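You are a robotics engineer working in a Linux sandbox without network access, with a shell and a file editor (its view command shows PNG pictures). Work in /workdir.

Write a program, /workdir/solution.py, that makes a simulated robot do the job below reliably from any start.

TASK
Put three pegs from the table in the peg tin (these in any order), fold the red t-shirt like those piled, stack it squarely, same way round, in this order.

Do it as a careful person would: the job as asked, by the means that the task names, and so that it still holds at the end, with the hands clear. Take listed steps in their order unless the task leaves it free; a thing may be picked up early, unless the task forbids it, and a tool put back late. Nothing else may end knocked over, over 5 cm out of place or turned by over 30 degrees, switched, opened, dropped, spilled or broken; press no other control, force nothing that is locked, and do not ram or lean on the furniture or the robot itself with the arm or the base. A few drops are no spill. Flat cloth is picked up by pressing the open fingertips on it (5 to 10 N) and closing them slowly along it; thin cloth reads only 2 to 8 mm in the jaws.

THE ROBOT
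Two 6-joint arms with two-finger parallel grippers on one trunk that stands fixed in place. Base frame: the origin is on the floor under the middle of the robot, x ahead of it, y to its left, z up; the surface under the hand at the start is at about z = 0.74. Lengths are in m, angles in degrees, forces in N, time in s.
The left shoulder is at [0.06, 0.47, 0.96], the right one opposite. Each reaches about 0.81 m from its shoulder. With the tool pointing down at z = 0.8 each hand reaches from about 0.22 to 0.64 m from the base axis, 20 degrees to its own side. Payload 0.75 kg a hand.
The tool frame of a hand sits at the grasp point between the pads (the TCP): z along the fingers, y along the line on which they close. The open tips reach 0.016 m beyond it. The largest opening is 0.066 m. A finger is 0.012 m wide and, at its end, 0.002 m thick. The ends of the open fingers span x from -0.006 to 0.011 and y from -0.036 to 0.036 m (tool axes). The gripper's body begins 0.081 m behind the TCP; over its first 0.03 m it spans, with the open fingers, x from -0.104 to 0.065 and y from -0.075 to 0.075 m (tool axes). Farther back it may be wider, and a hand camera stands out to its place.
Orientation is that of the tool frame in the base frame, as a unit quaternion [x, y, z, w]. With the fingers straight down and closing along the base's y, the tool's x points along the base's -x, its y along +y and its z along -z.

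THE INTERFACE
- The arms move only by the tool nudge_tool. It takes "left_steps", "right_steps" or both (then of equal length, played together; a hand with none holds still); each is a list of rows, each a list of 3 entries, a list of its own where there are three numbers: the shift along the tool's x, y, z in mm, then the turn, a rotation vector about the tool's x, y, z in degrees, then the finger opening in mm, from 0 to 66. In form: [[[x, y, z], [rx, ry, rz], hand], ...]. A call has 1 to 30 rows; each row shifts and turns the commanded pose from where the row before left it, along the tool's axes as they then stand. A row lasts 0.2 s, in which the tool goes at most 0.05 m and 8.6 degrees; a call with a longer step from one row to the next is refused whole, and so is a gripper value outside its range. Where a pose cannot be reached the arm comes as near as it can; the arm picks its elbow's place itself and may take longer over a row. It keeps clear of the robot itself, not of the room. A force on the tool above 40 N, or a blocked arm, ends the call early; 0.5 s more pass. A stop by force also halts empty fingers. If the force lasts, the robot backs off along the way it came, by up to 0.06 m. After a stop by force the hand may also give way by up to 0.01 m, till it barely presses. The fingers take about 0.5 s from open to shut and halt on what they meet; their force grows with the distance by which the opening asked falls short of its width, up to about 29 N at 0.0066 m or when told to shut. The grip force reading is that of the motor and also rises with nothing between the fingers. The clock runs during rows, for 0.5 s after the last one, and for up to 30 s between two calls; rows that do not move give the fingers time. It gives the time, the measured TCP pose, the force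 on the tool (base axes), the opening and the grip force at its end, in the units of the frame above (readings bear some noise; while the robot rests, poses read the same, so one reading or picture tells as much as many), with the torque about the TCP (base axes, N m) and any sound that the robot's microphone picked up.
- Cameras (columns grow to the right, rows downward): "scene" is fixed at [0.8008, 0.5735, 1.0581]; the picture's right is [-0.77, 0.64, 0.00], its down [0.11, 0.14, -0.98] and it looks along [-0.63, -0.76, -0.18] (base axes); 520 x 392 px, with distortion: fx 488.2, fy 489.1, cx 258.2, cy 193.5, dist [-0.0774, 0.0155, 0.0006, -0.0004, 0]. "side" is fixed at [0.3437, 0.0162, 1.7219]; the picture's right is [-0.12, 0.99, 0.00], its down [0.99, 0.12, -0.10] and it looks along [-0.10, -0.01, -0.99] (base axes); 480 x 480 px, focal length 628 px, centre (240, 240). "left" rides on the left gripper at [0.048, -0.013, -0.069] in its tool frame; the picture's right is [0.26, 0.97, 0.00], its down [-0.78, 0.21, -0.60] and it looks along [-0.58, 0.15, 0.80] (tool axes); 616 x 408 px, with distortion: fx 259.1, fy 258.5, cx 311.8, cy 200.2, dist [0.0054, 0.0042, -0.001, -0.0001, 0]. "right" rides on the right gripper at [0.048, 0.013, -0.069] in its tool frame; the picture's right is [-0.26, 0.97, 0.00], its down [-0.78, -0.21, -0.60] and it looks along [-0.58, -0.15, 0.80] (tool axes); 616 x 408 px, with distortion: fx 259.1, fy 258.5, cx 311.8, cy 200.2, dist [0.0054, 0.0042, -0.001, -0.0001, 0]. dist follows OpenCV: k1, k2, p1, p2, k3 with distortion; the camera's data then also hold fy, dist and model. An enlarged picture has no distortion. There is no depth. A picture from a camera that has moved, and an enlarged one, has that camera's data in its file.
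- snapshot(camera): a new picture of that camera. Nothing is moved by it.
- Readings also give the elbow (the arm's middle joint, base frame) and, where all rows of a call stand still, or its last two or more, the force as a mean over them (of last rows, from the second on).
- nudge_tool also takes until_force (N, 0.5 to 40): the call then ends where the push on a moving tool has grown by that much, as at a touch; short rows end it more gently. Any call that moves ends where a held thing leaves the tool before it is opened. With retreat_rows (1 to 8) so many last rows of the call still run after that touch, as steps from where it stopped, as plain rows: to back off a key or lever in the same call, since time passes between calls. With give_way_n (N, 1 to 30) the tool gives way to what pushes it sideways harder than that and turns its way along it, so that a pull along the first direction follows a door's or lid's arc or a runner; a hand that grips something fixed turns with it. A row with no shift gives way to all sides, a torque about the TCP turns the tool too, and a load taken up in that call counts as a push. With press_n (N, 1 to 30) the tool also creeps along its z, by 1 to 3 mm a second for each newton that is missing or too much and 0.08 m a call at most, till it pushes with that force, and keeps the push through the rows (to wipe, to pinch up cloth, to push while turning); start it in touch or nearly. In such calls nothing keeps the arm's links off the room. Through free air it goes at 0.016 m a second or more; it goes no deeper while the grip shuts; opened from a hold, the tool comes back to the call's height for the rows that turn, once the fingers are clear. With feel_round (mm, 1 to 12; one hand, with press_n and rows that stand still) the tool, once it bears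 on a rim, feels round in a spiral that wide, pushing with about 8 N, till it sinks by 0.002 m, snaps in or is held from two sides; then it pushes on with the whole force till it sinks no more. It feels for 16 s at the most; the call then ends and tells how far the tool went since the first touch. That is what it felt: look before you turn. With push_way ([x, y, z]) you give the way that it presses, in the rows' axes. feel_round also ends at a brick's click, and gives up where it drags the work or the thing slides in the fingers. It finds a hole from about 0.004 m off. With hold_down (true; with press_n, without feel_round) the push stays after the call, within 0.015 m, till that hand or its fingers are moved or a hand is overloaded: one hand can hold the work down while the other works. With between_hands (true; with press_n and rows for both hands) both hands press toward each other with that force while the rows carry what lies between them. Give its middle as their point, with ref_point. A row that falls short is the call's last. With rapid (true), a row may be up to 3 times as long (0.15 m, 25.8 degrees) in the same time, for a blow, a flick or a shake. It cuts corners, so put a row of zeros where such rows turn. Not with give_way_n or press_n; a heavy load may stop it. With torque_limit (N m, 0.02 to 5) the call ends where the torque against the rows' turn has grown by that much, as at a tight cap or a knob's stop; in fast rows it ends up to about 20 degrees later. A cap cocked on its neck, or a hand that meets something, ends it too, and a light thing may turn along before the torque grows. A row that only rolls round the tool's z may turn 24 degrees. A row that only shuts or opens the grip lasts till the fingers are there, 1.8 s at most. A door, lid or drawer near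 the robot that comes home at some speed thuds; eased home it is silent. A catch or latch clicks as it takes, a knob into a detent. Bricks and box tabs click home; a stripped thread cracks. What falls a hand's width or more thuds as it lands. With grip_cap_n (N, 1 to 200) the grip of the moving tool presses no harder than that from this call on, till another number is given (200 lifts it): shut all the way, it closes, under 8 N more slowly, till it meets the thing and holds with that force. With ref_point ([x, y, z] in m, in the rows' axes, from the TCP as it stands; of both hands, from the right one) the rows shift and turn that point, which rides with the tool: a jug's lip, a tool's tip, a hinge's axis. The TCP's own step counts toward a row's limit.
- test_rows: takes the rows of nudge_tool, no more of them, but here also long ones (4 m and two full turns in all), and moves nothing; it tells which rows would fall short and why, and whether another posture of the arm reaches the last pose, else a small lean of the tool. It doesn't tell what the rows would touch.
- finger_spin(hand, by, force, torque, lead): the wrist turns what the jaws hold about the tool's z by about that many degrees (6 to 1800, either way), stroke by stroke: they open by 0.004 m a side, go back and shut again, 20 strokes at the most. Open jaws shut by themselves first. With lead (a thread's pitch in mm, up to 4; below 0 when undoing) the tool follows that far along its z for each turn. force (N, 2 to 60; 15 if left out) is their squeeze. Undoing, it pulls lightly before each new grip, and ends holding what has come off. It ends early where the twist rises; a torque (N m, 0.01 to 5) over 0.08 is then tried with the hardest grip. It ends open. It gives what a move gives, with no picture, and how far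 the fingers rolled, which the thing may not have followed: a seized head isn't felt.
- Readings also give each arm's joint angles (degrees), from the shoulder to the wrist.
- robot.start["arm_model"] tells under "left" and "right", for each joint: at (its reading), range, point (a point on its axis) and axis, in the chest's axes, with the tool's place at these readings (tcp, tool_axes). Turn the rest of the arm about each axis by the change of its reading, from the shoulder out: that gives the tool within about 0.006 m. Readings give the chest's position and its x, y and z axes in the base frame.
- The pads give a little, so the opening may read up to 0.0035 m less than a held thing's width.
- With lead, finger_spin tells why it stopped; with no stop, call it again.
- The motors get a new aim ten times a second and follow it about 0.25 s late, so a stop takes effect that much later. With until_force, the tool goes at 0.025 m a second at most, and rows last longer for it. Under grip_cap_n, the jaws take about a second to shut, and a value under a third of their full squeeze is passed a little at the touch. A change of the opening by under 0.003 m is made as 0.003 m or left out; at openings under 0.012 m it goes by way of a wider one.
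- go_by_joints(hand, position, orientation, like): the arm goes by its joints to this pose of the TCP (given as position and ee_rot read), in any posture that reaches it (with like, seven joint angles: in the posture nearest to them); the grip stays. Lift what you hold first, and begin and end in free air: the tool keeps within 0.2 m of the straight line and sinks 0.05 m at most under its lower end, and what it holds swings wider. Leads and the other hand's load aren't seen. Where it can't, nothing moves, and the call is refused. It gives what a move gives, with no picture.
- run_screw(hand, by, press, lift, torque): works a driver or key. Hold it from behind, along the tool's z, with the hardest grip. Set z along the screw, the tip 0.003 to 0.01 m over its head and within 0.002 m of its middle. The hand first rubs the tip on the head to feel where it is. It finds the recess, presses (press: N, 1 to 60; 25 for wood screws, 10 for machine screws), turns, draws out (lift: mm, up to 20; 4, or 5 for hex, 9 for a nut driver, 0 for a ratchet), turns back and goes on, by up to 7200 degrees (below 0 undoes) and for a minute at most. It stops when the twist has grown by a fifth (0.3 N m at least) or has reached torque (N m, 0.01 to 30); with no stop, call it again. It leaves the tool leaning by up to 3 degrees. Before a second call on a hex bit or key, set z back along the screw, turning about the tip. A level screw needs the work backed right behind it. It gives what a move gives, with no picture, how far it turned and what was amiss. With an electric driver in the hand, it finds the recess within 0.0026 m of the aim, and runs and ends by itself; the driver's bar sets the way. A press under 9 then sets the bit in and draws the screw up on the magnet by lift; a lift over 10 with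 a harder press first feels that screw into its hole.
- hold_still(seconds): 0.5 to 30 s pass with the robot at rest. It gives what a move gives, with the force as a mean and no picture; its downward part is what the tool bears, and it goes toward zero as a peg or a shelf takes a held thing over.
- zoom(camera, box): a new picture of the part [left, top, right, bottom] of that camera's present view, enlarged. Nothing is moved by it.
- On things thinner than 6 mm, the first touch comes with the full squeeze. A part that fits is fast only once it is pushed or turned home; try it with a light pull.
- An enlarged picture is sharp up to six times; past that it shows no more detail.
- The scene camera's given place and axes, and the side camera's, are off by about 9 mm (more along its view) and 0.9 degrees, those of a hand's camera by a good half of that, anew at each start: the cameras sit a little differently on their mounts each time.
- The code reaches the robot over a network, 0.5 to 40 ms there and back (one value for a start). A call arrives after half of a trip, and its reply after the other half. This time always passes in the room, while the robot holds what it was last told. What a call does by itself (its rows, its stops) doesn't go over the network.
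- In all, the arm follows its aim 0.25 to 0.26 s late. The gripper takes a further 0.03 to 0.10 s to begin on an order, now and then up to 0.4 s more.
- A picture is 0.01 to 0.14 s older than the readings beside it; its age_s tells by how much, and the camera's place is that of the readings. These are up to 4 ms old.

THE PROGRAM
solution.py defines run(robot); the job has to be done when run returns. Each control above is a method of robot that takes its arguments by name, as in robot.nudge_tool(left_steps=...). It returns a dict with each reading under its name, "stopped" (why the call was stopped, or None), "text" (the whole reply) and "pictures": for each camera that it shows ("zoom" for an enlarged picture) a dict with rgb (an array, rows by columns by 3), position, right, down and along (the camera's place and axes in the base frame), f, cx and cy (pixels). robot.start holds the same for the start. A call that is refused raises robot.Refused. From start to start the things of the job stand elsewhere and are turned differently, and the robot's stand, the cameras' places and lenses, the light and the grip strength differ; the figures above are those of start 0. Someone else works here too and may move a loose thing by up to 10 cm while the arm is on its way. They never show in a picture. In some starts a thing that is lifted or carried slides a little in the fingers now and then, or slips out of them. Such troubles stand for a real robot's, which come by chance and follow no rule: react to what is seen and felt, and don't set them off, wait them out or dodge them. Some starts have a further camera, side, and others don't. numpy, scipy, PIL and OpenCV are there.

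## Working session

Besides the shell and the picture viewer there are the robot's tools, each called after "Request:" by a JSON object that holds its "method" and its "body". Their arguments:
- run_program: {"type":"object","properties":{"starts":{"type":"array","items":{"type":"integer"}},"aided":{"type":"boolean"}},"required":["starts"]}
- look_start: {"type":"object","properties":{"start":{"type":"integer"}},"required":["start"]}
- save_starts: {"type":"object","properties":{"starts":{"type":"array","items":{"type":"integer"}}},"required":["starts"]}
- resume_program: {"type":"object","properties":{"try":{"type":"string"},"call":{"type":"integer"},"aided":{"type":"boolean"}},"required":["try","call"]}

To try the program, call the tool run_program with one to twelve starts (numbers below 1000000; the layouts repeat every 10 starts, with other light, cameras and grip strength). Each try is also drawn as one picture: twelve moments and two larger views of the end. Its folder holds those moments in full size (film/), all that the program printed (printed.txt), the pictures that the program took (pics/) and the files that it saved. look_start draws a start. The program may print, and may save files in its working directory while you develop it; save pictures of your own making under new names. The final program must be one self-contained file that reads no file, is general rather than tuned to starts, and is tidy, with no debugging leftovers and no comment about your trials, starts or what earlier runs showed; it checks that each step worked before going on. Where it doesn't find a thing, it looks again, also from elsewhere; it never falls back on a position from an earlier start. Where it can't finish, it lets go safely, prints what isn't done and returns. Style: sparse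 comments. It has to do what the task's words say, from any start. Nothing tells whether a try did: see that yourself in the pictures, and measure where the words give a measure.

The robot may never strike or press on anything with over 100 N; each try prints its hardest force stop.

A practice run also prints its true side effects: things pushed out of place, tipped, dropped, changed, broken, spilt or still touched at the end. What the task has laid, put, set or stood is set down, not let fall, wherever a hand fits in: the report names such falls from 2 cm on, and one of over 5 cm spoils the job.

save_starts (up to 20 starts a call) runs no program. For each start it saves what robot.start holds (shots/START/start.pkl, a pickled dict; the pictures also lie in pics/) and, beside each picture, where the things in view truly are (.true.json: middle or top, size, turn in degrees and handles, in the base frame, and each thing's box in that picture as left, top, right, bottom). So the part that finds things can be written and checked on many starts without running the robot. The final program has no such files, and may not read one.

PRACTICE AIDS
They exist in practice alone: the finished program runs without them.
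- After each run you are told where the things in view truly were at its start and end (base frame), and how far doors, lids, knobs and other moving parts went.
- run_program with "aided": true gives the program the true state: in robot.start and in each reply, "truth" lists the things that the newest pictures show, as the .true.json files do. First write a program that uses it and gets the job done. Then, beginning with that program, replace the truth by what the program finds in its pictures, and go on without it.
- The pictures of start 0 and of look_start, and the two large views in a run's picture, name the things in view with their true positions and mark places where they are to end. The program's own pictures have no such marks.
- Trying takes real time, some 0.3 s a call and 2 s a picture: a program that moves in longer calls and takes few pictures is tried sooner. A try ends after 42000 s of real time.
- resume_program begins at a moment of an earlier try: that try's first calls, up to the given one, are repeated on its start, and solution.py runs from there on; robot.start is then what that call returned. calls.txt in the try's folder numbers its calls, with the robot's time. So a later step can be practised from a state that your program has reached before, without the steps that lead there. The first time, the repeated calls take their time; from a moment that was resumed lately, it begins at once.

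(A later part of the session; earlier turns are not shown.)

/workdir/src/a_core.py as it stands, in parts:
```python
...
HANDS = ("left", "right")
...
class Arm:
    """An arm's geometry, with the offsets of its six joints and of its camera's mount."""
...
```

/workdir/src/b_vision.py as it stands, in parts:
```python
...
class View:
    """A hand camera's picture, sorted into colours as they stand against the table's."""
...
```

```bash
cd /workdir; cat src/b_vision.py
```

```text
# ---------------------------------------------------------------- pictures

CELL = 0.002
CORNER = np.array([0.92, 0.5])
ROWS, COLUMNS = 390, 650


def spot(cells):
    return CORNER - CELL * np.asarray(cells, float)


def cell(xy):
    return (CORNER - np.asarray(xy, float)) / CELL


SPOTS = spot(np.moveaxis(np.mgrid[:ROWS, :COLUMNS], 0, -1))


def disc(radius):
    return cv2.getStructuringElement(cv2.MORPH_ELLIPSE, (2 * radius + 1,) * 2)


def grow(mask, radius):
    step = cv2.dilate if radius > 0 else cv2.erode
    return step(mask.astype(np.uint8), disc(abs(radius))) > 0


def blur(image, sigma):
    return cv2.GaussianBlur(image.astype(np.float32), (0, 0), sigma)


def sample(image, xy):
    return ndimage.map_coordinates(image, np.moveaxis(cell(xy), -1, 0), order=1, mode="nearest")


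def largest(mask):
    labels, count = ndimage.label(mask)
    return labels == 1 + np.bincount(labels[mask], minlength=count + 2)[1:].argmax()


class View:
    """A hand camera's picture, sorted into colours as they stand against the table's."""

    def __init__(self, picture, arm, reading):
        self.arm, self.reading = arm, reading
        self.lens = np.array([[picture["f"], 0, picture["cx"]],
                              [0, picture.get("fy", picture["f"]), picture["cy"]], [0, 0, 1]])
        self.given = (np.array(picture["position"]), Rotation.from_matrix(
            np.array([picture["right"], picture["down"], picture["along"]]).T).as_matrix())
        self.offsets = np.zeros(6)
        self.settle()
        rgb = cv2.undistort(picture["rgb"], self.lens, np.array(picture.get("dist", [0.0] * 5)))
        self.grey = np.log(rgb.mean(2) + 6).astype(np.float32)
        red, green, blue = np.moveaxis(np.log(blur(rgb, 0.9) + 6), 2, 0)
        colour = np.dstack([red - green, green - blue, (red + green + blue) / 3])
        seen = self.flat(colour)[cell([0.8, 0])[0].astype(int):cell([0.22, 0])[0].astype(int)]
        seen = seen[::3, ::3].reshape(-1, 3)
        seen = seen[(seen[:, 2] > 4) & (seen[:, 2] < 5.45) & (norm(seen[:, :2] - [0.07, 0.14]) < 0.15)]
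        wood = np.median(seen, 0) if len(seen) > 50 else np.array([0.07, 0.14, 5.0])
        warm, yellow, light = np.moveaxis(colour - wood, 2, 0)
        dull = (abs(warm) < 0.25) & (abs(yellow + 0.08) < 0.25)
        self.clear = ~grow(grow((light < -2) | dull & (light < -0.85), -3), 7)
        self.red = (warm - yellow > 0.3) & (yellow < 0.12)
        self.blue = (warm + yellow < -0.5) & (warm < -0.12)
        self.yellow = (yellow - warm > 0.19) & (yellow > 0.15)
        self.tin = dull & (warm + yellow < -0.085) & (warm < -0.02)
        self.wood = (abs(warm) < 0.07) & (abs(yellow) < 0.11) & (abs(light) < 0.7) & ~self.tin

    def settle(self):
        """Puts the camera where the offsets say it is."""
        turn, shift = self.arm.bend(*self.reading)
        tool, mount = turn @ self.reading[1], self.arm.offsets[6:]
        self.place = turn @ self.given[0] + shift + tool @ mount[3:] + self.offsets[3:]
        self.axes = spin(self.offsets[:3] + tool @ mount[:3]) @ turn @ self.given[1]

    def flat(self, image, z=TABLE):
        """The image as it falls on the level plane at that height."""
        plane = np.array([[0, -CELL, CORNER[0]], [-CELL, 0, CORNER[1]], [0, 0, z]])
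        plane[:, 2] -= self.place
        out = cv2.warpPerspective(image.astype(np.float32), self.lens @ self.axes.T @ plane,
                                  (COLUMNS, ROWS), flags=cv2.INTER_LINEAR | cv2.WARP_INVERSE_MAP)
        out[SPOTS @ self.axes[:2, 2] < self.place @ self.axes[:, 2] - z * self.axes[2, 2] + 0.01] = 0
        return out

    def shows(self, mask, z=TABLE):
        steep = norm(SPOTS - self.place[:2]) < 2.2 * (self.place[2] - z)
        return (self.flat(mask, z) > 0.98) & steep

    def rays(self, xy):
        return (np.c_[xy, np.full(len(xy), TABLE)] - self.place) @ self.axes

    def hits(self, rays):
        """Where the rays meet the table, and how that moves with the arm's and the view's offsets."""
        rays = rays @ self.axes.T
        rays *= (TABLE - self.place[2]) / rays[:, 2:]
        slide = np.eye(3)[:2] - rays[:, :2, None] / rays[:, 2, None, None] * [0, 0, 1]
        change = np.concatenate([np.cross(rays[:, None], slide), slide], 2)
        points, axes = self.arm.joints(*self.reading)
        joints = np.c_[axes, np.cross(axes, self.place - points)].T
        return (self.place + rays)[:, :2], change @ np.c_[joints, np.kron(np.eye(2), self.reading[1]), np.eye(6)]

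    def grain(self, sigma):
        mask = self.shows(grow(grow(self.wood, 1), -4) & self.clear).astype(np.float32)
        grey = self.flat(self.grey) * mask
        fine, coarse = (blur(grey, s) / (blur(mask, s) + 1e-4) for s in (sigma, 4 * sigma))
        return (fine - coarse) * mask, mask


def match_grain(first, second, search, size=64):
    """Patches of the table in two views: their spots in each, and how sharply they agree."""
    def product(image, patch):
        return cv2.matchTemplate(image, patch, cv2.TM_CCORR)

    shared = cv2.blur(first[1] * second[1], (size, size))
    second = [np.pad(image, search) for image in second]
    shifts = np.moveaxis(np.mgrid[-search:search + 1, -search:search + 1], 0, -1).reshape(-1, 2)
    found = []
    for row in range(0, ROWS - size, size * 2 // 3):
        for col in range(0, COLUMNS - size, size * 2 // 3):
            if shared[row + size // 2, col + size // 2] < 0.4:
                continue
            a, a_mask = (image[row:row + size, col:col + size] for image in first)
            b, b_mask = (image[row:row + size + 2 * search, col:col + size + 2 * search] for image in second)
            score = product(b, a) / np.sqrt(np.maximum(product(b * b, a_mask) * product(b_mask, a * a), 1e-9))
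            score = np.where(product(b_mask, a_mask) > 0.3 * size * size, score, 0).ravel()
            best, peak = shifts[score.argmax()], min(score.max(), 1)
            if peak < 0.55 or abs(best[0]) == search:
                continue
            weight = np.exp((score - score.max()) / (0.05 * (1.05 - peak)))
            weight /= weight.sum()
            mean = weight @ shifts
            spread = (shifts - mean).T * weight @ (shifts - mean) + 0.15 * np.eye(2)
            spread[1, 1] += 4 * search ** 2 * (abs(best[1]) == search)
            y, x = best + search
            middle = np.argwhere(a_mask * b_mask[y:y + size, x:x + size]).mean(0) + [row, col]
            found.append((spot(middle), spot(middle + mean), np.linalg.cholesky(np.linalg.inv(spread)).T / CELL))
    return [np.array(column) for column in zip(*found)]


def calibrate(arms, views):
    """Finds the arms' offsets under which the table looks alike in all views; True if it does."""
    spread = np.r_[np.tile(np.r_[np.radians([0.7, 0.4, 0.4, 2, 2, 2.5, 0.4, 0.4, 0.4]), [0.0035] * 3], 2),
                   np.tile(np.r_[np.radians([0.12] * 3), [0.0006] * 3], len(views))]
    index = [np.r_[12 * arms.index(v.arm) + np.arange(12), 24 + 6 * k + np.arange(6)] for k, v in enumerate(views)]
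    offsets = np.concatenate([thing.offsets for thing in arms + views])
    for sigma, search in ((2.2, 26), (1.6, 16), (1.1, 9), (0.8, 5)):
        grains = [view.grain(sigma) for view in views]
        pairs = [(i, j, match_grain(grains[i], grains[j], search)) for i in range(len(views)) for j in range(i)]
        pairs = [(i, j, views[i].rays(m[0]), views[j].rays(m[1]), m[2]) for i, j, m in pairs if m]
        for tolerance in (12, 8, 6, 4, 3, 2, 2, 2):
            normal, slope, misses = np.diag(spread ** -2), offsets / spread ** 2, []
            for i, j, rays_i, rays_j, sharpness in pairs:
                (a, by_a), (b, by_b) = views[i].hits(rays_i), views[j].hits(rays_j)
                miss = np.einsum("nab,nb->na", sharpness, a - b)
                change = np.zeros((len(miss), 2, len(offsets)))
                change[..., index[i]] += sharpness @ by_a
                change[..., index[j]] -= sharpness @ by_b
                change = change.reshape(-1, len(offsets))
                weighted = change.T * np.repeat(0.25 / (1 + (norm(miss) / tolerance) ** 2), 2)
                normal += weighted @ change
                slope += weighted @ miss.ravel()
                misses.extend(norm(miss))
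            offsets = offsets - np.linalg.solve(normal, slope)
            parts = np.split(offsets, np.r_[12, 24 + 6 * np.arange(len(views))])
            for thing, part in zip(arms + views, parts):
                thing.offsets = part
            for view in views:
                view.settle()
    return len(misses) > 60 and np.percentile(misses, 75) < 1.0


def share(views, colour, z):
    """For each cell at that height: which share of the views that see it show the colour; and how many do."""
    seen = [view.shows(view.clear, z) for view in views]
    count = np.sum(seen, 0)
    shown = np.sum([view.flat(getattr(view, colour), z) * s for view, s in zip(views, seen)], 0)
    return (shown / np.maximum(count, 1)).astype(np.float32), count


def lattice(length, width, step):
    u, v = (np.linspace(-side / 2, side / 2, int(round(side / step)) + 1) for side in (length, width))
    return np.stack(np.meshgrid(u, v), -1).reshape(-1, 2)


def box_depth(points, length, width, rounding=0.0):
    """How far inside a box with round corners the points lie; below 0 outside."""
    over = abs(points) - [length / 2 - rounding, width / 2 - rounding]
    return rounding - norm(np.maximum(over, 0)) - np.minimum(over.max(-1), 0)


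def refine(evidence, points, weights, place, reach=0.006):
    """The place near this one where the weighted points gather most evidence, and how much."""
    scale = np.array([reach, reach, np.degrees(reach / norm(points).max())])
    best = minimize(lambda d: -weights @ sample(evidence, to_table(place + d * scale, points)), np.zeros(3),
                    method="Nelder-Mead",
                    options={"initial_simplex": np.r_[np.zeros((1, 3)), np.eye(3)], "xatol": 0.05, "fatol": 1})
    return place + best.x * scale, -best.fun


def search(evidence, points, weights, angles, allowed, shrink=2):
    """The same, among all the allowed cells and the angles."""
    small = blur(evidence, shrink / 2)[::shrink, ::shrink]
    half = int(norm(points).max() / CELL / shrink) + 2
    best = -np.inf, None
    for angle in angles:
        kernel = np.zeros((2 * half + 1,) * 2, np.float32)
        at = np.rint(half - to_table([0, 0, angle], points) / CELL / shrink).astype(int)
        np.add.at(kernel, tuple(at.T), weights)
        score = cv2.filter2D(small, -1, kernel, borderType=cv2.BORDER_CONSTANT)
        score[~allowed[::shrink, ::shrink]] = -1e9
        if score.max() > best[0]:
            best = score.max(), np.r_[spot(shrink * np.array(np.unravel_index(score.argmax(), score.shape))), angle]
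    return refine(blur(evidence, 0.8), points, weights, best[1], CELL * shrink)


def contrast(inside, outside):
    return inside / inside.sum() - outside / outside.sum()


# ---------------------------------------------------------------- things

PEG = np.array([0.08, 0.018, 0.016])
TIN = np.array([0.138, 0.108, 0.04])
TIN_FLOOR = TABLE + 0.004


def filled(xy):
    return cv2.fillPoly(np.zeros((ROWS, COLUMNS), np.uint8), [np.int32(np.rint(cell(xy)[:, ::-1]))], 1) > 0


def distance_to(mask):
    return cv2.distanceTransform(np.uint8(~mask), cv2.DIST_L2, 5) * CELL


def find_table(views):
    wood = largest(grow(share(views, "wood", TABLE)[0] > 0.55, -5))
    return grow(filled(cv2.convexHull(np.float32(SPOTS[wood]))[:, 0]), 4)


def find_pegs(views, tin, area, near=None):
    """The places of the pegs that lie in the area, outside the tin."""
    blue, _ = share(views, "blue", TABLE + 0.7 * PEG[2])
    evidence = np.maximum(2 * blue - 1, 0) * area * (box_depth(to_thing(tin, SPOTS), *TIN[:2]) < 0)
    allowed = area if near is None else area & (norm(SPOTS - near[:2]) < 0.025)
    points = lattice(0.11, 0.046, 0.002)
    depth = box_depth(points, *PEG[:2])
    weights = contrast(depth > 0, depth < -0.003)
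    pegs = []
    while allowed.any() and len(pegs) < (6 if near is None else 1):
        place, score = search(evidence, points, weights, range(0, 180, 12), allowed)
        if score < 0.42:
            break
        pegs.append(place)
        evidence[box_depth(to_thing(place, SPOTS), *PEG[:2]) > -0.004] = 0
    return pegs


def find_tin(views, area):
    """The tin's place by its colour, then by the bright line of its rim; None if it isn't seen."""
    z = TABLE + TIN[2]
    tin, count = share(views, "tin", z)
    wood, _ = share(views, "wood", z)
    points = lattice(0.19, 0.16, 0.004)
    depth = box_depth(points, *TIN[:2], 0.012)
    place, score = search(tin - wood, points, contrast(depth > 0, depth < 0), range(0, 180, 10), area, 3)
    if score < 0.6:
        return None
    seen = [view.shows(view.clear, z) for view in views]
    greys = [view.flat(view.grey, z) for view in views]
    ridge = sum(np.clip(blur(g, 0.7) - blur(g, 2.5), -0.12, 0.12) * grow(s, -3) for g, s in zip(greys, seen))
    points = lattice(0.15, 0.12, 0.001)
    points = points[abs(box_depth(points, *TIN[:2], 0.012) - 0.001) < 0.0006]
    place, _ = search(ridge / np.maximum(count, 1), points, np.ones(len(points)) / len(points),
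                      place[2] + np.arange(-12, 13, 2), norm(SPOTS - place[:2]) < 0.025, 1)
    return place


class Bundle:
    """The outline of a folded garment: its place (the angle along its length), size and height."""

    def __init__(self, mask, z):
        self.mask, self.z = mask, z
        middle, size, angle = cv2.minAreaRect(np.float32(SPOTS[mask]))
        self.place = np.r_[middle, angle + 90 * (size[1] > size[0])]
        self.length, self.width = max(size) + CELL, min(size) + CELL


def outline(views, colour, area, z, level=0.7):
    return largest(grow(grow((share(views, colour, z)[0] > level) & area, -2), 2))


def agreed_height(views, colour, area, heights):
    """The height at which the views agree best on the outline of the coloured thing."""
    def doubt(z):
        part, _ = share(views, colour, z)
        return (part * (1 - part))[area].sum()
    return min(heights, key=doubt)


def find_pile(views, area):
    """The top shirt of the pile, with the angle toward its collar; None if it isn't seen."""
    rough = outline(views, "yellow", area, TABLE + 0.03)
    if rough.sum() * CELL ** 2 < 0.025:
        return None
    around = grow(rough, 20)
    z = agreed_height(views, "yellow", around, TABLE + np.arange(0.01, 0.08, 0.004))
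    pile = Bundle(outline(views, "yellow", around, z), z + 0.008)
    if pile.mask.sum() * CELL ** 2 < 0.85 * pile.length * pile.width:
        return None
    along, across = np.moveaxis(to_thing(pile.place, SPOTS), -1, 0)
    seams = []
    for view in views:
        grey = view.flat(view.grey, pile.z)
        seen = grow(view.shows(view.clear & view.yellow, pile.z), -4) & (abs(across) < 0.3 * pile.width)
        lines = (blur(grey, 0.7) - blur(grey, 2)) ** 2
        ends = [lines[seen & (end * along > 0.25 * pile.length)] for end in (1, -1)]
        if min(map(len, ends)) > 300:
            seams.append(np.log(ends[0].mean() / ends[1].mean()))
    if not seams:
        return None
    pile.place[2] = wrap(pile.place[2] + 180 * (np.mean(seams) < 0))
    return pile
```

```bash
cd /workdir; cat src/c_pegs.py; cat dev/spy.py; cat dev/exp8.py; cat dev/build.sh; cat dev/ids.py
```

```text
# ---------------------------------------------------------------- the table's things

SHIRT_AREA = filled(np.array([[0.2, 0.19], [0.42, 0.19], [0.42, 0.26], [0.59, 0.26], [0.68, 0.13],
                              [0.68, -0.13], [0.59, -0.26], [0.42, -0.26], [0.42, -0.19], [0.2, -0.19]]))
TOUR = [{"left": (0.26, 0.15, 1.07, 0, -8), "right": (0.26, -0.15, 1.07, 0, -8)},
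        {"left": (0.33, 0.28, 1.00, -65, 0), "right": (0.30, -0.42, 1.04, 0, -15)},
        {"left": (0.47, 0.16, 1.00, -90, 5), "right": (0.46, -0.36, 1.03, 60, 0)},
        {"left": (0.42, 0.12, 0.95, -30, 0), "right": (0.40, -0.20, 1.00, -45, 0)},
        {"left": (0.30, 0.24, 1.08, -30, -12), "right": (0.42, -0.26, 1.03, 15, -18)}]


class Room:
    """The robot and what it knows of the table."""

    def __init__(self, robot):
        self.body = Body(robot)
        self.table = self.pile = self.tin = self.tin_home = None
        self.pegs = []

    def survey(self):
        body = self.body
        views = [View(body.now["pictures"][h], body.arm[h], body.reading(h)) for h in HANDS]
        for shift in (0, 0.06, -0.03):
            for stop in TOUR:
                body.move(leg({h: pose((x + shift, y), z - abs(shift), yaw, lean)
                               for h, (x, y, z, yaw, lean) in stop.items()}, dict.fromkeys(HANDS, OPEN)))
                views += body.look()
            if calibrate(list(body.arm.values()), views):
                self.table = find_table(views)
                self.pile = find_pile(views, self.table)
                self.tin = find_tin(views, self.table)
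                if self.pile is not None and self.tin is not None:
                    self.pegs = find_pegs(views, self.tin, self.free())
                    return
            views = views[-4:]
        raise GiveUp("the tin and the pile weren't found")

    def free(self):
        return self.table & ~grow(self.pile.mask, 9)

    def lookout(self, hand, xy, turn=0.0):
        """A pose from which the hand's camera sees that spot between the open fingers."""
        arm = self.body.arm[hand]
        yaw = arm.heading(xy) + turn
        for back in np.arange(0.1, 0.6, 0.03):
            lean = np.clip(np.degrees(np.arctan2(back, 0.33)) - 32, -15, 20)
            p = pose(xy[:2] - back * way(yaw), TABLE + 0.28, yaw, lean)
            p[0] = max(p[0], 0.25)
            if arm.reaches(p):
                break
        return p

    def stand_by(self, xy):
        """A pose for the left hand from which it watches the right one work."""
        place = np.array([0.3 + 0.4 * max(xy[0] - 0.3, 0), max(xy[1] + 0.3, 0.17)])
        return pose(place, TABLE + 0.3, bearing(xy[:2] - place), 0)

    def look_at(self, xy, turn=0.0):
        self.body.travel({"right": self.lookout("right", xy, turn), "left": self.stand_by(xy)}, {"right": OPEN})
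        return self.body.look()

    def update_tin(self, views):
        tin = find_tin(views, self.table & (norm(SPOTS - self.tin[:2]) < 0.16))
        if tin is not None:
            self.tin = np.r_[tin[:2], wrap(tin[2], self.tin[2], 180)]
        return tin is not None

    def seek_tin(self):
        views = []
        for turn in (0, -40, 40):
            views += self.look_at(self.tin, turn)
            if self.update_tin(views):
                return views
        self.survey()
        return self.look_at(self.tin)

    # ------------------------------------------------------------ pegs

    def stow_pegs(self, count=3):
        leave = max(len(self.pegs) - count, 0)
        slots = []
        for _ in range(4 * count):
            if len(self.pegs) <= leave:
                if self.count_pegs() >= count or len(self.pegs) <= leave:
                    break
            peg = max(self.pegs, key=lambda p: (self.finger_room(p), -norm(p[:2] - self.tin[:2])))
            self.pegs = [p for p in self.pegs if p is not peg]
            held = self.pick_peg(peg, self.peg_slot(slots)[0])
            if held is None or not self.place_peg(held, slots):
                self.count_pegs()
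        else:
            self.count_pegs()
        return len(self.pegs) <= leave

    def count_pegs(self):
        """Looks over the table for loose pegs; gives the number that the blue in the tin stands for."""
        views = self.seek_tin()
        inside = box_depth(to_thing(self.tin, SPOTS), *TIN[:2]) > 0
        blue = max((view.flat(view.blue, TABLE + TIN[2]) * inside).sum() for view in views)
        self.body.travel({h: pose((0.27, 0.17 * SIDE[h] - 0.06), 1.07, 0, -8) for h in HANDS})
        self.pegs = find_pegs(views + self.body.look(), self.tin, self.free())
        return 0 if self.pegs else blue * CELL ** 2 / (0.6 * PEG[0] * PEG[1])

    def finger_room(self, peg):
        fingers = to_table(peg, [[0, 0.02], [0, -0.02]])
        gaps = [-box_depth(to_thing(p, fingers), *PEG[:2]).max() for p in self.pegs if p is not peg]
        return min(gaps + [-box_depth(to_thing(self.tin, fingers), *TIN[:2]).max() - 0.01, 0.015])

    def peg_slot(self, taken):
        """The best pose to let a peg go in, and its place in the tin, beside those taken."""
        arm, inner = self.body.arm["right"], TIN[:2] - 0.01
        body = lattice(PEG[0], PEG[1], 0.018)
        best = -np.inf, None, None
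        for angle in range(0, 360, 15):
            yaw = wrap(self.tin[2] + angle)
            least = arm.leaning(self.tin[:2] - 0.02 * way(yaw), TIN_FLOOR + 0.01, yaw)
            if least is None or abs(wrap(yaw - arm.heading(self.tin))) > 100:
                continue
            for xy in lattice(0.048, 0.048, 0.008):
                slot = np.r_[xy, angle]
                points = to_table(slot, body)
                score = min(box_depth(points, *inner).min(), 0.012)
                for other in taken:
                    score -= 0.3 * max(box_depth(to_thing(other, points), *PEG[:2]).max() + 0.004, 0)
                    score -= 0.3 * max(0.022 - norm(other[:2] - xy), 0)
                if len(taken) < 2:
                    score += 0.15 * min(abs(to_thing(slot, [0, 0])[1]), 0.021)
                if score < best[0]:
                    continue
                p = arm.leaning(to_table(self.tin, xy), TIN_FLOOR + 0.01, yaw, norm(least[4:]))
                if p is not None:
                    lean = norm(p[4:])
                    back = 0.028 * np.tan(np.radians(lean)) + 0.01
                    fingers = to_table(slot, [[-back, 0.024], [-back, -0.024], [0.01, 0.024], [0.01, -0.024]])
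                    score += min(box_depth(fingers, *inner).min() - 0.004, 0) - 0.0002 * lean
                    if score > best[0]:
                        best = score, p, slot
        if best[1] is None:
            raise GiveUp("the tin is out of reach")
        return best[1:]

    def peg_grip(self, peg, lean):
        """A clear pose to take the peg in, leaning as nearly as may be as it will over the tin."""
        arm = self.body.arm["right"]
        yaw = wrap(peg[2], arm.heading(peg), 180)
        for tilt in [t for t in (25, 15) if t < lean + 5] + [0, -10, -20, 15]:
            for turn in (yaw, wrap(yaw + 180, arm.heading(peg))):
                p = pose(peg[:2], TABLE + 0.004 + 0.008 * np.sin(np.radians(abs(tilt))), turn, tilt)
                if arm.reaches(p) and self.body.can(leg({"right": raised(p, TABLE + 0.1)}), leg({"right": p})):
                    return p
        return None

    def pick_peg(self, peg, slot):
        """Takes the peg up; gives the lean that it is held with, or None."""
        body = self.body
        if body.aim("right")[2] < TABLE + 0.09:
            body.move(leg({"right": raised(body.aim("right"), TABLE + 0.1)}))
        grip = self.peg_grip(peg, norm(slot[4:]))
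        if grip is None:
            return None
        body.travel({"right": raised(grip, TABLE + 0.06), "left": self.stand_by(self.tin)}, {"right": OPEN})
        seen = find_pegs(body.look(["right"]), self.tin, self.free(), peg)
        if not seen or abs(wrap(seen[0][2] - peg[2], 0, 180)) > 25:
            return None
        lean = grip[4:] @ way(grip[3])
        grip = pose(seen[0], grip[2], wrap(seen[0][2], grip[3], 180), lean) + body.lag("right")
        arrived = body.move(leg({"right": grip + 0.022 * UP}, {"right": 38}, rows=2),
                            leg({"right": grip}, speed=0.05))
        if arrived and body.at("right")[2] < TABLE + 0.013:
            body.move(leg(grip={"right": 0}, rows=3), leg(rows=2), leg({"right": grip + 0.025 * UP}, speed=0.1))
            if 0.009 < body.width("right") < 0.026:
                return lean
        body.move(leg({"right": grip + 0.004 * UP}, speed=0.1), leg(grip={"right": 38}))
        return None

    def place_peg(self, lean, slots):
        body = self.body
        for _ in range(3):
            goal, slot = self.peg_slot(slots)
            droop = PEG[0] / 2 * np.sin(np.radians(abs(norm(goal[4:]) - lean)))
            over = raised(goal, TABLE + TIN[2] + 0.014 + droop)
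            way_there = np.linspace(body.aim("right"), over, 20)
            blocked = ((box_depth(to_thing(self.tin, way_there[:, :2]), *TIN[:2]) > -0.075)
                       | (sample(distance_to(self.pile.mask), way_there[:, :2]) < 0.075))
            rise = way_there[max(blocked.argmax() - 1, 0)]
            low = max(body.aim("right")[2], TABLE + 0.03 + droop * blocked.argmax() / 20)
            body.move(leg({"right": raised(rise, low)}), leg({"right": raised(rise, over[2])}), leg({"right": over}))
            if body.width("right") < 0.009:
                return False
            before = self.tin
            if not self.update_tin(body.look(["left"])) and not self.update_tin(body.look()):
                break
            if norm(self.tin[:2] - before[:2]) < 0.012 and abs(self.tin[2] - before[2]) < 10:
                goal = np.r_[to_table(self.tin, slot[:2]), goal[2] + 0.7 * droop, goal[3:]] + body.lag("right")
                body.move(leg({"right": raised(goal, over[2])}), leg({"right": goal}, speed=0.06))
                body.move(leg(grip={"right": 1000 * body.width("right") + 9}), leg(rows=1),
                          leg({"right": raised(goal, TABLE + 0.1)}, speed=0.12))
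                slots.append(slot)
                return True
        self.set_peg_down(lean)
        return False

    def set_peg_down(self, lean):
        body = self.body
        here = body.aim("right")
        spot_ = pose((0.32, -0.15), TABLE + 0.006, body.arm["right"].heading((0.32, -0.15)), lean)
        body.move(leg({"right": raised(spot_, here[2])}), leg({"right": spot_}, speed=0.08),
                  leg(grip={"right": 38}))

    # ------------------------------------------------------------ the tin

    def tin_room(self, taken):
        """For each spot, the gap that the tin would leave there to what is taken."""
        half = int(norm(TIN[:2]) / 2 / CELL) + 1
        offsets = CELL * np.moveaxis(np.mgrid[-half:half + 1, -half:half + 1], 0, -1)
        shape = box_depth(to_thing([0, 0, self.tin[2]], offsets), *TIN[:2], 0.012) > 0
        return distance_to(cv2.dilate(np.uint8(taken), np.uint8(shape)) > 0)

    def park_tin(self):
        """Slides the tin off the part of the table where the shirt is to be folded."""
        for _ in range(3):
            self.seek_tin()
            room = self.tin_room(SHIRT_AREA)
            if sample(room, self.tin[None, :2])[0] > 0:
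                return
            if self.tin_home is None:
                self.tin_home = self.tin
            cost = (norm(SPOTS - self.tin[:2]) + 3 * np.maximum(self.body.arm["right"].radius(SPOTS) - 0.66, 0)
                    + 30 * np.maximum(0.012 - room, 0)
                    + 10 * np.maximum(0.045 - self.tin_room(self.pile.mask), 0)
                    + 50 * np.maximum(0.02 - self.tin_room(~self.table), 0))
            self.slide_tin(np.r_[spot(np.unravel_index(cost.argmin(), cost.shape)), self.tin[2]], self.pile.mask)

    def return_tin(self):
        for _ in range(4):
            if self.tin_home is None:
                break
            views = self.seek_tin()
            turn = wrap(self.tin_home[2] - self.tin[2], 0, 180)
            if norm(self.tin[:2] - self.tin_home[:2]) < 0.02 and abs(turn) < 12:
                self.tin_home = None
            else:
                taken = self.pile.mask | outline(views, "red", self.table, TABLE + 0.02)
                self.slide_tin(np.r_[self.tin_home[:2], self.tin[2] + turn], taken)
        return self.tin_home is None

    def slide_tin(self, goal, taken):
        body, arm = self.body, self.body.arm["right"]
        room = self.tin_room(taken)

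        def route_cost(via):
            points = np.r_[np.linspace(self.tin[:2], via, 15), np.linspace(via, goal[:2], 15)]
            return (norm(via - self.tin[:2]) + norm(goal[:2] - via) + 0.1 * arm.radius(via)
                    + 20 * np.maximum(0.025 - sample(room, points), 0).mean())

        middle = (self.tin + goal) / 2
        route = [self.tin, np.r_[min(middle[:2] + lattice(0.24, 0.24, 0.02), key=route_cost), middle[2]], goal]
        grips = []
        for wall in (0, 90, 180, 270):
            out = TIN[wall % 180 // 90] / 2 - 0.002
            for along in (0, 0.015, -0.015, 0.03, -0.03):
                xy = to_table([0, 0, wall], [out, along])
                yaw = wrap(self.tin[2] + wall + 90, arm.heading(self.tin), 180) - self.tin[2]
                for lean in range(0, 42, 4):
                    poses = [pose(to_table(p, xy), TABLE + TIN[2] - 0.016, p[2] + yaw, lean) for p in route]
                    if all(arm.reaches(p) for p in poses):
                        grips.append((lean + 150 * abs(along), poses))
                        break
        if not grips:
            raise GiveUp("the tin can't be reached to move it")
        first, via, last = min(grips, key=lambda g: g[0])[1]
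        body.travel({"right": first + 0.04 * UP}, {"right": OPEN})
        before = self.tin
        self.update_tin(body.look())
        if norm(self.tin[:2] - before[:2]) > 0.01 or abs(self.tin[2] - before[2]) > 10:
            return
        first = first + body.lag("right")
        if body.move(leg({"right": first + 0.03 * UP}, {"right": 30}, rows=2), leg({"right": first}, speed=0.06)):
            body.move(leg(grip={"right": 0}, rows=3), leg(rows=2))
            if 0.001 < body.width("right") < 0.012:
                if body.move(leg({"right": via + 0.003 * UP}, speed=0.12), leg({"right": last + 0.003 * UP}, speed=0.12),
                             leg({"right": last})):
                    self.tin = goal
                else:
                    self.tin = np.r_[body.at("right")[:2] + before[:2] - first[:2], before[2]]
        body.move(leg(grip={"right": 24}), leg({"right": raised(body.aim("right"), TABLE + 0.1)}, speed=0.12))


# dev only: records every call
import pickle as _pk, time as _tm, traceback as _tb, sys as _sys
_LOG=[]; _TXT=[]; _T0=_tm.time()
def say(*a):
    _TXT.append(' '.join(str(np.round(x,3) if isinstance(x,(np.ndarray,float)) else x) for x in a))
    with open('log.txt','a') as f: f.write(_TXT[-1]+'\n')
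def _dump(): _pk.dump(_LOG,open('log.pkl','wb'))
def _who():
    return '<'.join([f.name for f in _tb.extract_stack()[::-1] if f.name not in('_who','call','move','look','<listcomp>','travel','can','run','_run')][:2])
class Spy:
    def __init__(s,r):
        s.r=r; s.Refused=r.Refused; s.start=r.start; s.n=0; s.body=None; s.truth={}; s.note(r.start,'start',{})
    def note(s,o,name,kw):
        e={k:v for k,v in o.items() if k!='pictures'}; e.update(n=s.n,call=name,who=_who(),kw=kw,pictures={})
        for c,p in (o.get('pictures') or {}).items():
            e['pictures'][c]=dict(p,rgb=None,jpg=cv2.imencode('.jpg',p['rgb'],[cv2.IMWRITE_JPEG_QUALITY,97,cv2.IMWRITE_JPEG_SAMPLING_FACTOR,cv2.IMWRITE_JPEG_SAMPLING_FACTOR_444])[1])
        if s.body: e['offsets']={h:a.offsets.copy() for h,a in s.body.arm.items()}
        for t in o.get('truth') or []: s.truth[t['name']]=t
        _LOG.append(e)
    def __getattr__(s,name):
        def call(**kw):
            try: o=getattr(s.r,name)(**kw)
            except s.r.Refused as x: say('REFUSED',name,_who(),x); raise
            s.n+=1; s.note(o,name,kw)
            if name=='test_rows' and 'fall short' in o['text']: say(f'#{s.n}',_who(),o['text'][:150].replace('\n',' '))
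            return o
        return call
def _watch(spy,body):
    spy.body=body; mv=body.move
    def move(*legs,**kw):
        plan=body.plan(legs); goal={h:body.arm[h].true_pose(*r[-1][1]) for h,r in plan.items()}; t0=body.now['t']
        ok=mv(*legs,**kw); o=body.now
        say(f"#{spy.n} {_who()} rows {len(next(iter(plan.values())))} t {o['t']} real {_tm.time()-_T0:.0f}",'' if ok else f"FAILED {o['stopped']}",*[f"\n     {h[0]} {np.round(g[:3],3).tolist()} {np.round(g[3:]).tolist()} e {np.round((body.at(h)-g)[:3]*1e3).tolist()} F {o[h+'_force']} w {o[h+'_gripper_width']*1e3:.1f}" for h,g in goal.items()])
        return ok
    body.move=move
def peek(spy,tag,cams=('side','scene')):
    for c in cams:
        spy.snapshot(camera=c); _LOG[-1]['tag']=tag
    t=spy.truth.get('red t-shirt')
    if t: say('   PEEK',tag,{k:v for k,v in t.items() if k not in('name','corners')})
    _dump()
def run(robot):
    spy=Spy(robot)
    try: experiment(spy,IDS.get(round(float(robot.start['pictures']['scene']['position'][0]),4)))
    except Exception: say(_tb.format_exc()); print(_tb.format_exc()[-300:])
    _dump()
def experiment(spy,S):
    room=Room(spy); body=room.body; _watch(spy,body)
    room.survey()
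    for h in HANDS: say(h,np.degrees(body.arm[h].offsets[:9]),body.arm[h].offsets[9:])
    say('pile',room.pile.place,room.pile.length,room.pile.width,room.pile.z,'tin',room.tin,'pegs',*room.pegs)
    say('stowed',room.stow_pegs()); peek(spy,'pegs')
    room.park_tin(); peek(spy,'parked')
    for stop in [{'left':(.26,.17,1.07,0,-8),'right':(.26,-.13,1.07,0,-8)},{'left':(.44,.2,1.03,-20,-22),'right':(.36,-.08,1.0,70,0)},{'left':(.53,.25,1.0,-140,0),'right':(.5,-.1,1.0,110,0)}]:
        body.travel({h:pose((x,y),z,yaw,lean) for h,(x,y,z,yaw,lean) in stop.items()},dict.fromkeys(HANDS,OPEN)); body.look(); _LOG[-1]['tag']=_LOG[-2]['tag']='heap'
    say('returned',room.return_tin())
#!/bin/sh
# usage: dev/build.sh dev/expN.py
cd /workdir; cat src/[a-y]_*.py dev/ids.py dev/spy.py $1 > solution.py; python -m pyflakes solution.py 2>/dev/null; python -c "import ast;ast.parse(open('solution.py').read())"
IDS={0.8008: 0, 1.2731: 1, 1.221: 2, 0.8521: 3, 1.1736: 4, 0.7854: 5, 0.6925: 6, 0.9332: 7, 1.0234: 8, 1.1689: 9, 1.0603: 10, 1.5006: 11, 1.2394: 12, 0.9826: 13, 1.0272: 14, 1.3301: 15, 1.1309: 16, 0.6559: 17, 1.083: 18, 0.8615: 19, 0.6858: 20, 1.2409: 21, 1.2165: 22, 0.9083: 23, 1.235: 24, 0.9652: 25, 0.5314: 26, 1.0117: 27, 1.0739: 28, 1.5391: 29, 1.0499: 30, 1.1229: 31, 1.1837: 32, 0.8258: 33, 1.1676: 34, 0.9365: 35, 0.6017: 36, 1.0359: 37, 0.285: 38, 1.2058: 39}
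```

```bash
cd /workdir; cat dev/show.py; ls runs/008_start3 runs/008_start3/film; cat runs/008_start3/printed.txt | tail -30; ls runs/007_start1 runs/007_start1/pics | head -50
```

```text
def classes(v):
    o=np.dstack([np.exp(v.grey)*.5]*3)
    for m,c in((v.wood,(90,130,150)),(v.tin,(255,255,255)),(v.red,(0,0,255)),(v.blue,(255,0,0)),(v.yellow,(0,255,255)),(~v.clear,(60,0,60))): o[m]=c
    return np.uint8(o)
def plan_view(V,z=TABLE+.01):
    o=np.zeros((ROWS,COLUMNS,3))
    for n,c in(('wood',(90,130,150)),('tin',(255,255,255)),('red',(0,0,255)),('blue',(255,0,0)),('yellow',(0,255,255))):
        o+=share(V,n,z)[0][...,None]*c
    return np.uint8(np.clip(o,0,255))
def draw(o,xy,c=(0,255,0),closed=True):
    p=np.int32(np.rint(cell(np.atleast_2d(xy))[:,::-1]))
    if len(p)==1: cv2.circle(o,tuple(p[0].tolist()),3,c,1)
    else: cv2.polylines(o,[p],closed,c,1)
def drawbox(o,place,size,c=(0,255,0)): draw(o,to_table(place,np.array([[1,1],[1,-1],[-1,-1],[-1,1]])*np.array(size[:2])/2),c)
def grid(ims,n):
    h=max(i.shape[0] for i in ims); w=max(i.shape[1] for i in ims); ims=[np.pad(i,((0,h-i.shape[0]),(0,w-i.shape[1]),(0,0))) for i in ims]
    ims+=[ims[0]*0]*(-len(ims)%n); return np.vstack([np.hstack(ims[i:i+n]) for i in range(0,len(ims),n)])
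def label(o,t): o=np.ascontiguousarray(o); cv2.putText(o,str(t),(3,14),0,.5,(0,255,0),1); return o
runs/008_start3:
calls.txt
film
film.png
log.pkl
log.txt
pics
printed.txt
solution.py

runs/008_start3/film:
00_0s.png
01_12s.png
02_34s.png
03_40s.png
04_52s.png
05_67s.png
06_78s.png
07_85s.png
08_97s.png
09_101s.png
10_116s.png
11_126s.png
runs/007_start1:
calls.txt
film
film.png
log.pkl
log.txt
pics
printed.txt
solution.py

runs/007_start1/pics:
000_left.json
000_left.png
000_right.json
000_right.png
000_scene.json
000_scene.png
000_side.json
000_side.png
044_left.json
044_left.png
045_right.json
045_right.png
047_scene.json
047_scene.png
048_side.json
048_side.png
050_scene.json
050_scene.png
051_side.json
051_side.png
053_scene.json
053_scene.png
054_side.json
054_side.png
056_scene.json
056_scene.png
057_side.json
057_side.png
058_left.json
058_left.png
059_right.json
059_right.png
061_scene.json
061_scene.png
062_side.json
062_side.png
063_left.json
063_left.png
064_right.json
```

```bash
cd /workdir; cat > dev/load.py <<'E'
import pickle,glob,sys
exec(''.join(open(f).read() for f in sorted(glob.glob('/workdir/src/[a-y]_*.py'))))
exec(open('/workdir/dev/show.py').read())
def load(d): return pickle.load(open(f'/workdir/runs/{d}/log.pkl','rb'))
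def rgb_of(p): return cv2.imdecode(p['jpg'],1) if p.get('rgb') is None else p['rgb']
def views_of(L,es):
    arms={h:Arm(h,L[0]) for h in HANDS}; out=[]
    for e in es:
        for h in HANDS:
            if h in e['pictures']:
                if 'offsets' in e: arms[h].offsets=e['offsets'][h]
                p=dict(e['pictures'][h]); p['rgb']=rgb_of(p)
                v=View(p,arms[h],(np.array(e[h+'_position']),Rotation.from_quat(e[h+'_ee_rot']).as_matrix())); v.rgb=cv2.undistort(p['rgb'],v.lens,np.array(p.get('dist',[0.]*5))); v.e=e; v.hand=h; out.append(v)
    return out
def save(name,img): cv2.imwrite('/workdir/tmp/'+name,np.ascontiguousarray(np.uint8(np.clip(img,0,255))[...,::-1]))
E
cat > tmp/e1.py <<'E'
exec(open('/workdir/dev/load.py').read())
for s in (1,3):
    L=load(f'008_start{s}')
    last=None
    for e in L:
        for t in e.get('truth') or []:
            if 'tin' in t['name']:
                k=(np.round(t.get('middle',t.get('top')),2).tolist(),round(t.get('turn',0)/3))
                if k!=last: print(s,e['n'],e['t'],e['who'],k)
                last=k
    print([ (e['n'],list(e['pictures'])) for e in L if e.get('tag')=='heap'])
print(L[0]['truth'][0])
E
python tmp/e1.py
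```

```text
1 0 0.0 note<__init__ ([0.69, -0.18, 0.74], 0)Traceback (most recent call last):
  File "/workdir/tmp/e1.py", line 8, in <module>
    k=(np.round(t.get('middle',t.get('top')),2).tolist(),round(t.get('turn',0)/3))
       ~~~~~~~~^^^^^^^^^^^^^^^^^^^^^^^^^^^^^^^^
    return _wrapfunc(a, 'round', decimals=decimals, out=out)
    return _wrapit(obj, method, *args, **kwds)
    result = getattr(arr, method)(*args, **kwds)
TypeError: unsupported operand type(s) for *: 'NoneType' and 'float'
```

```bash
cd /workdir; cat > tmp/e1.py <<'E'
exec(open('/workdir/dev/load.py').read())
for s in (1,3):
    L=load(f'008_start{s}')
    last=None
    for e in L:
        for t in e.get('truth') or []:
            if t['name']=='peg tin':
                if e['n']==0: print(t)
                k=(np.round(t.get('middle',t.get('top')),2).tolist(),round(t.get('turn',t.get('yaw',0))/3)*3)
                if k!=last: print(s,e['n'],e['t'],e['who'],k)
                last=k
    print([ (e['n'],list(e['pictures'])) for e in L if e.get('tag')=='heap'])
print([t['name'] for t in L[0]['truth']]); print([t for t in L[0]['truth'] if 'red' in t['name']])
E
python tmp/e1.py
```

```text
{'name': 'peg tin', 'top': [0.693, -0.176, 0.744], 'size': [0.128, 0.098], 'yaw': -46.0}
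1 0 0.0 note<__init__ ([0.69, -0.18, 0.74], -45)
{'name': 'peg tin', 'centre': [0.693, -0.176, 0.76], 'size': [0.14, 0.11, 0.04], 'yaw': -46.0, 'tilt': 0, 'foot_top_z': [0.74, 0.78]}Traceback (most recent call last):
  File "/workdir/tmp/e1.py", line 9, in <module>
    k=(np.round(t.get('middle',t.get('top')),2).tolist(),round(t.get('turn',t.get('yaw',0))/3)*3)
       ~~~~~~~~^^^^^^^^^^^^^^^^^^^^^^^^^^^^^^^^
    return _wrapfunc(a, 'round', decimals=decimals, out=out)
    return _wrapit(obj, method, *args, **kwds)
    result = getattr(arr, method)(*args, **kwds)
TypeError: unsupported operand type(s) for *: 'NoneType' and 'float'
```

View /workdir/runs/008_start3/film.png

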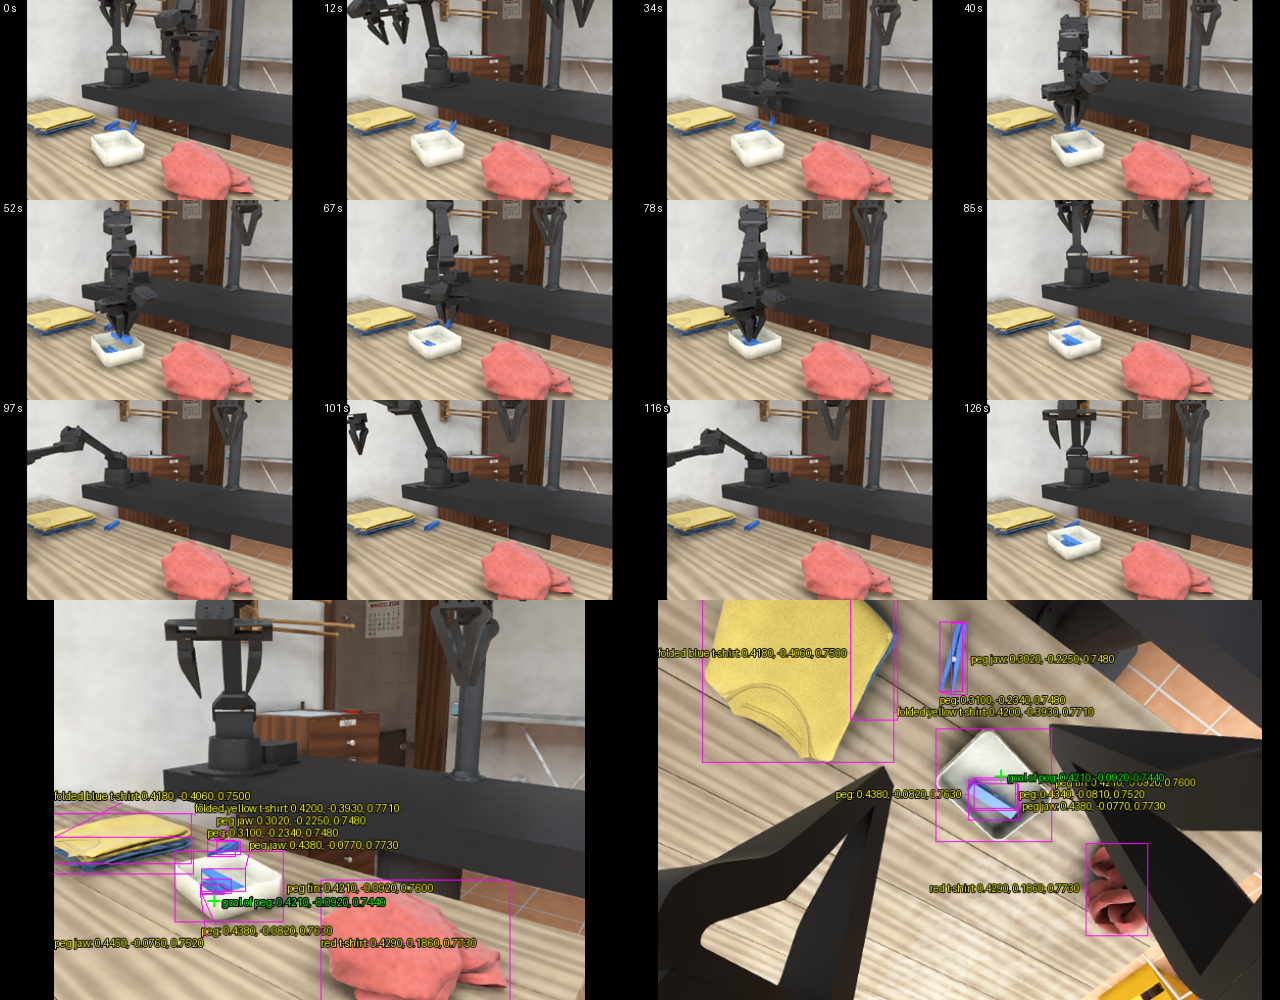

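```bash
cd /workdir; cat > tmp/e1.py <<'E'
exec(open('/workdir/dev/load.py').read())
for s in (1,3):
    L=load(f'008_start{s}')
    last=None
    for e in L:
        for t in e.get('truth') or []:
            if t['name']=='peg tin' and 'centre' in t:
                k=(np.round(t['centre'],2).tolist(),round(t.get('yaw',0)/3)*3)
                if k!=last: print(s,e['n'],e['t'],e['who'],k)
                last=k
    print([ (e['n'],list(e['pictures'])) for e in L if e.get('tag')=='heap'])
print([t['name'] for t in L[0]['truth']]); print([t for t in L[0]['truth'] if 'red' in t['name']])
E
python tmp/e1.py; grep -n -A2 "place_peg\|pick_peg" runs/008_start3/log.txt | grep -v "^--" | cut -c1-170 | sed -n 1,70p
```

```text
1 0 0.0 note<__init__ ([0.69, -0.18, 0.76], -45)
1 204 197.3 note<slide_tin ([0.69, -0.17, 0.76], -48)
[(209, ['left']), (210, ['right']), (212, ['left']), (213, ['right']), (215, ['left']), (216, ['right'])]
3 0 0.0 note<__init__ ([0.44, -0.06, 0.76], -111)
3 36 54.8 note<set_peg_down ([0.42, -0.09, 0.76], -105)
3 72 97.3 note<slide_tin ([0.68, -0.26, 0.76], -102)
3 95 118.2 note<slide_tin ([0.68, -0.25, 0.76], -102)
3 96 121.7 note<slide_tin ([0.42, -0.09, 0.76], -105)
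[(80, ['left']), (81, ['right']), (83, ['left']), (84, ['right']), (86, ['left']), (87, ['right'])]
['peg', 'peg tin', 'peg', 'peg', 'red t-shirt', 'peg tin', 'peg jaw', 'peg jaw', 'peg jaw', 'folded yellow t-shirt', 'folded blue t-shirt']
[{'name': 'red t-shirt', 'centre': [0.429, 0.186, 0.773], 'corners': [[0.52, 0.251, 0.745], [0.363, 0.284, 0.751], [0.352, 0.097, 0.752], [0.496, 0.14, 0.81]], 'top_z': 0.843, 'own_corners': [[0.35, 0.134, 0.742], [0.398, 0.304, 0.745], [0.451, 0.251, 0.741], [0.423, 0.165, 0.741]], 'lies_open': 0.18, 'neck': [0.47, 0.239, 0.742]}]
19:#17 pick_peg<stow_pegs rows 8 t 30.3 real 103  
20-     l [0.358, 0.244, 1.04] [-74.0, 0.0, 0.0] e [-2.0, -3.0, -1.0] F [5.8, -5.0, 2.2] w 65.9 
21-     r [0.263, -0.172, 0.8] [36.0, -0.0, 0.0] e [2.0, 4.0, 8.0] F [0.5, 1.3, 2.1] w 65.9
22:#19 pick_peg<stow_pegs rows 5 t 31.9 real 108  
23-     r [0.262, -0.177, 0.744] [38.0, -0.0, 0.0] e [2.0, 6.0, 6.0] F [0.5, 1.7, 2.0] w 38.4
24:#20 pick_peg<stow_pegs rows 7 t 34.0 real 116  
25-     r [0.262, -0.177, 0.769] [38.0, -0.0, 0.0] e [-0.0, 1.0, -2.0] F [2.8, 3.6, -3.4] w 14.7
26:#21 place_peg<stow_pegs rows 8 t 36.2 real 124  
27-     r [0.462, -0.055, 0.794] [84.0, -0.0, 0.0] e [-2.0, 0.0, 1.0] F [-8.1, -9.5, 1.3] w 14.7
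28:#23 place_peg<stow_pegs rows 5 t 38.0 real 132  
29-     r [0.464, -0.054, 0.754] [84.0, -0.0, 0.0] e [1.0, 4.0, 6.0] F [0.9, 1.1, 1.4] w 14.7
30:#24 place_peg<stow_pegs rows 6 t 39.9 real 136  
31-     r [0.464, -0.054, 0.84] [84.0, -0.0, 0.0] e [-5.0, -2.0, -17.0] F [-0.5, -0.6, -3.4] w 23.5
32:#26 pick_peg<stow_pegs rows 5 t 41.6 real 142  
33-     l [0.357, 0.245, 1.04] [-74.0, 0.0, 0.0] e [-1.0, -2.0, -2.0] F [4.8, -4.2, 2.5] w 65.9 
34-     r [0.33, -0.149, 0.8] [92.0, -0.0, 0.0] e [1.0, 4.0, 7.0] F [0.8, 0.6, 1.4] w 65.9
35:#28 pick_peg<stow_pegs rows 5 t 43.2 real 148  
36-     r [0.331, -0.153, 0.744] [94.0, -0.0, 0.0] e [1.0, 5.0, 5.0] F [-0.2, 0.3, 2.5] w 38.0
37:#29 pick_peg<stow_pegs rows 7 t 45.6 real 155  
38-     r [0.331, -0.153, 0.769] [94.0, -0.0, 0.0] e [-3.0, -1.0, -6.0] F [0.9, 2.3, -2.1] w 14.5
39:#30 place_peg<stow_pegs rows 6 t 47.4 real 162  
40-     r [0.426, -0.057, 0.794] [83.0, -0.0, 0.0] e [-4.0, 3.0, 1.0] F [-5.9, -7.5, 0.8] w 14.5
41:#32 place_peg<stow_pegs rows 7 t 49.8 real 171  
42-     r [0.435, -0.037, 0.794] [46.0, -0.0, 0.0] e [-0.0, 0.0, 2.0] F [-7.6, -9.3, 1.1] w 14.5
43:#34 place_peg<stow_pegs rows 7 t 52.0 real 180  
44-     r [0.427, -0.057, 0.794] [84.0, -0.0, 0.0] e [-3.0, 1.0, -11.0] F [7.2, 9.2, -2.6] w 14.5
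45:#36 set_peg_down<place_peg rows 9 t 54.8 real 192  
46-     r [0.32, -0.15, 0.746] [51.0, -0.0, 0.0] e [4.0, 5.0, 7.0] F [0.8, 0.8, 2.2] w 37.8
47-#37 look_at<seek_tin rows 8 t 56.9 real 198  
53:#44 pick_peg<stow_pegs rows 11 t 63.0 real 221  
54-     l [0.348, 0.207, 1.04] [-77.0, 0.0, 0.0] e [-0.0, -2.0, -2.0] F [5.3, -5.9, 2.4] w 65.9 
55-     r [0.31, -0.151, 0.8] [29.0, -0.0, 0.0] e [5.0, 3.0, 6.0] F [1.3, 1.5, 1.6] w 65.9
56:#46 pick_peg<stow_pegs rows 5 t 64.6 real 225  
57-     r [0.303, -0.154, 0.744] [30.0, -0.0, 0.0] e [5.0, 4.0, 6.0] F [0.9, 0.6, 2.3] w 37.6
58:#47 pick_peg<stow_pegs rows 7 t 66.8 real 231  
59-     r [0.303, -0.154, 0.769] [30.0, -0.0, 0.0] e [1.0, -1.0, -3.0] F [2.1, 2.1, -3.9] w 14.9
60:#48 place_peg<stow_pegs rows 10 t 69.4 real 240  
61-     r [0.403, -0.097, 0.794] [90.0, -0.0, 0.0] e [-3.0, 1.0, 2.0] F [-5.9, -6.9, 1.1] w 14.9
62:#50 place_peg<stow_pegs rows 14 t 73.0 real 252  
63-     r [0.442, -0.098, 0.794] [-0.0, -0.0, 0.0] e [-4.0, 1.0, 2.0] F [-6.9, -6.4, 1.4] w 14.9
64:#52 place_peg<stow_pegs rows 14 t 76.6 real 265  
65-     r [0.438, -0.088, 0.794] [90.0, -0.0, 0.0] e [2.0, -1.0, 1.0] F [-4.3, -3.5, 0.8] w 14.9
66:#54 place_peg<stow_pegs rows 5 t 78.3 real 274  
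67-     r [0.436, -0.087, 0.754] [90.0, -0.0, 0.0] e [6.0, 4.0, 16.0] F [-1.3, -1.5, 12.1] w 14.9
68:#55 place_peg<stow_pegs rows 6 t 80.0 real 280  
69-     r [0.436, -0.087, 0.84] [90.0, -0.0, 0.0] e [-4.0, -4.0, -16.0] F [-0.7, -0.2, -3.5] w 23.9
70-#56 look_at<seek_tin rows 6 t 81.7 real 284  
```

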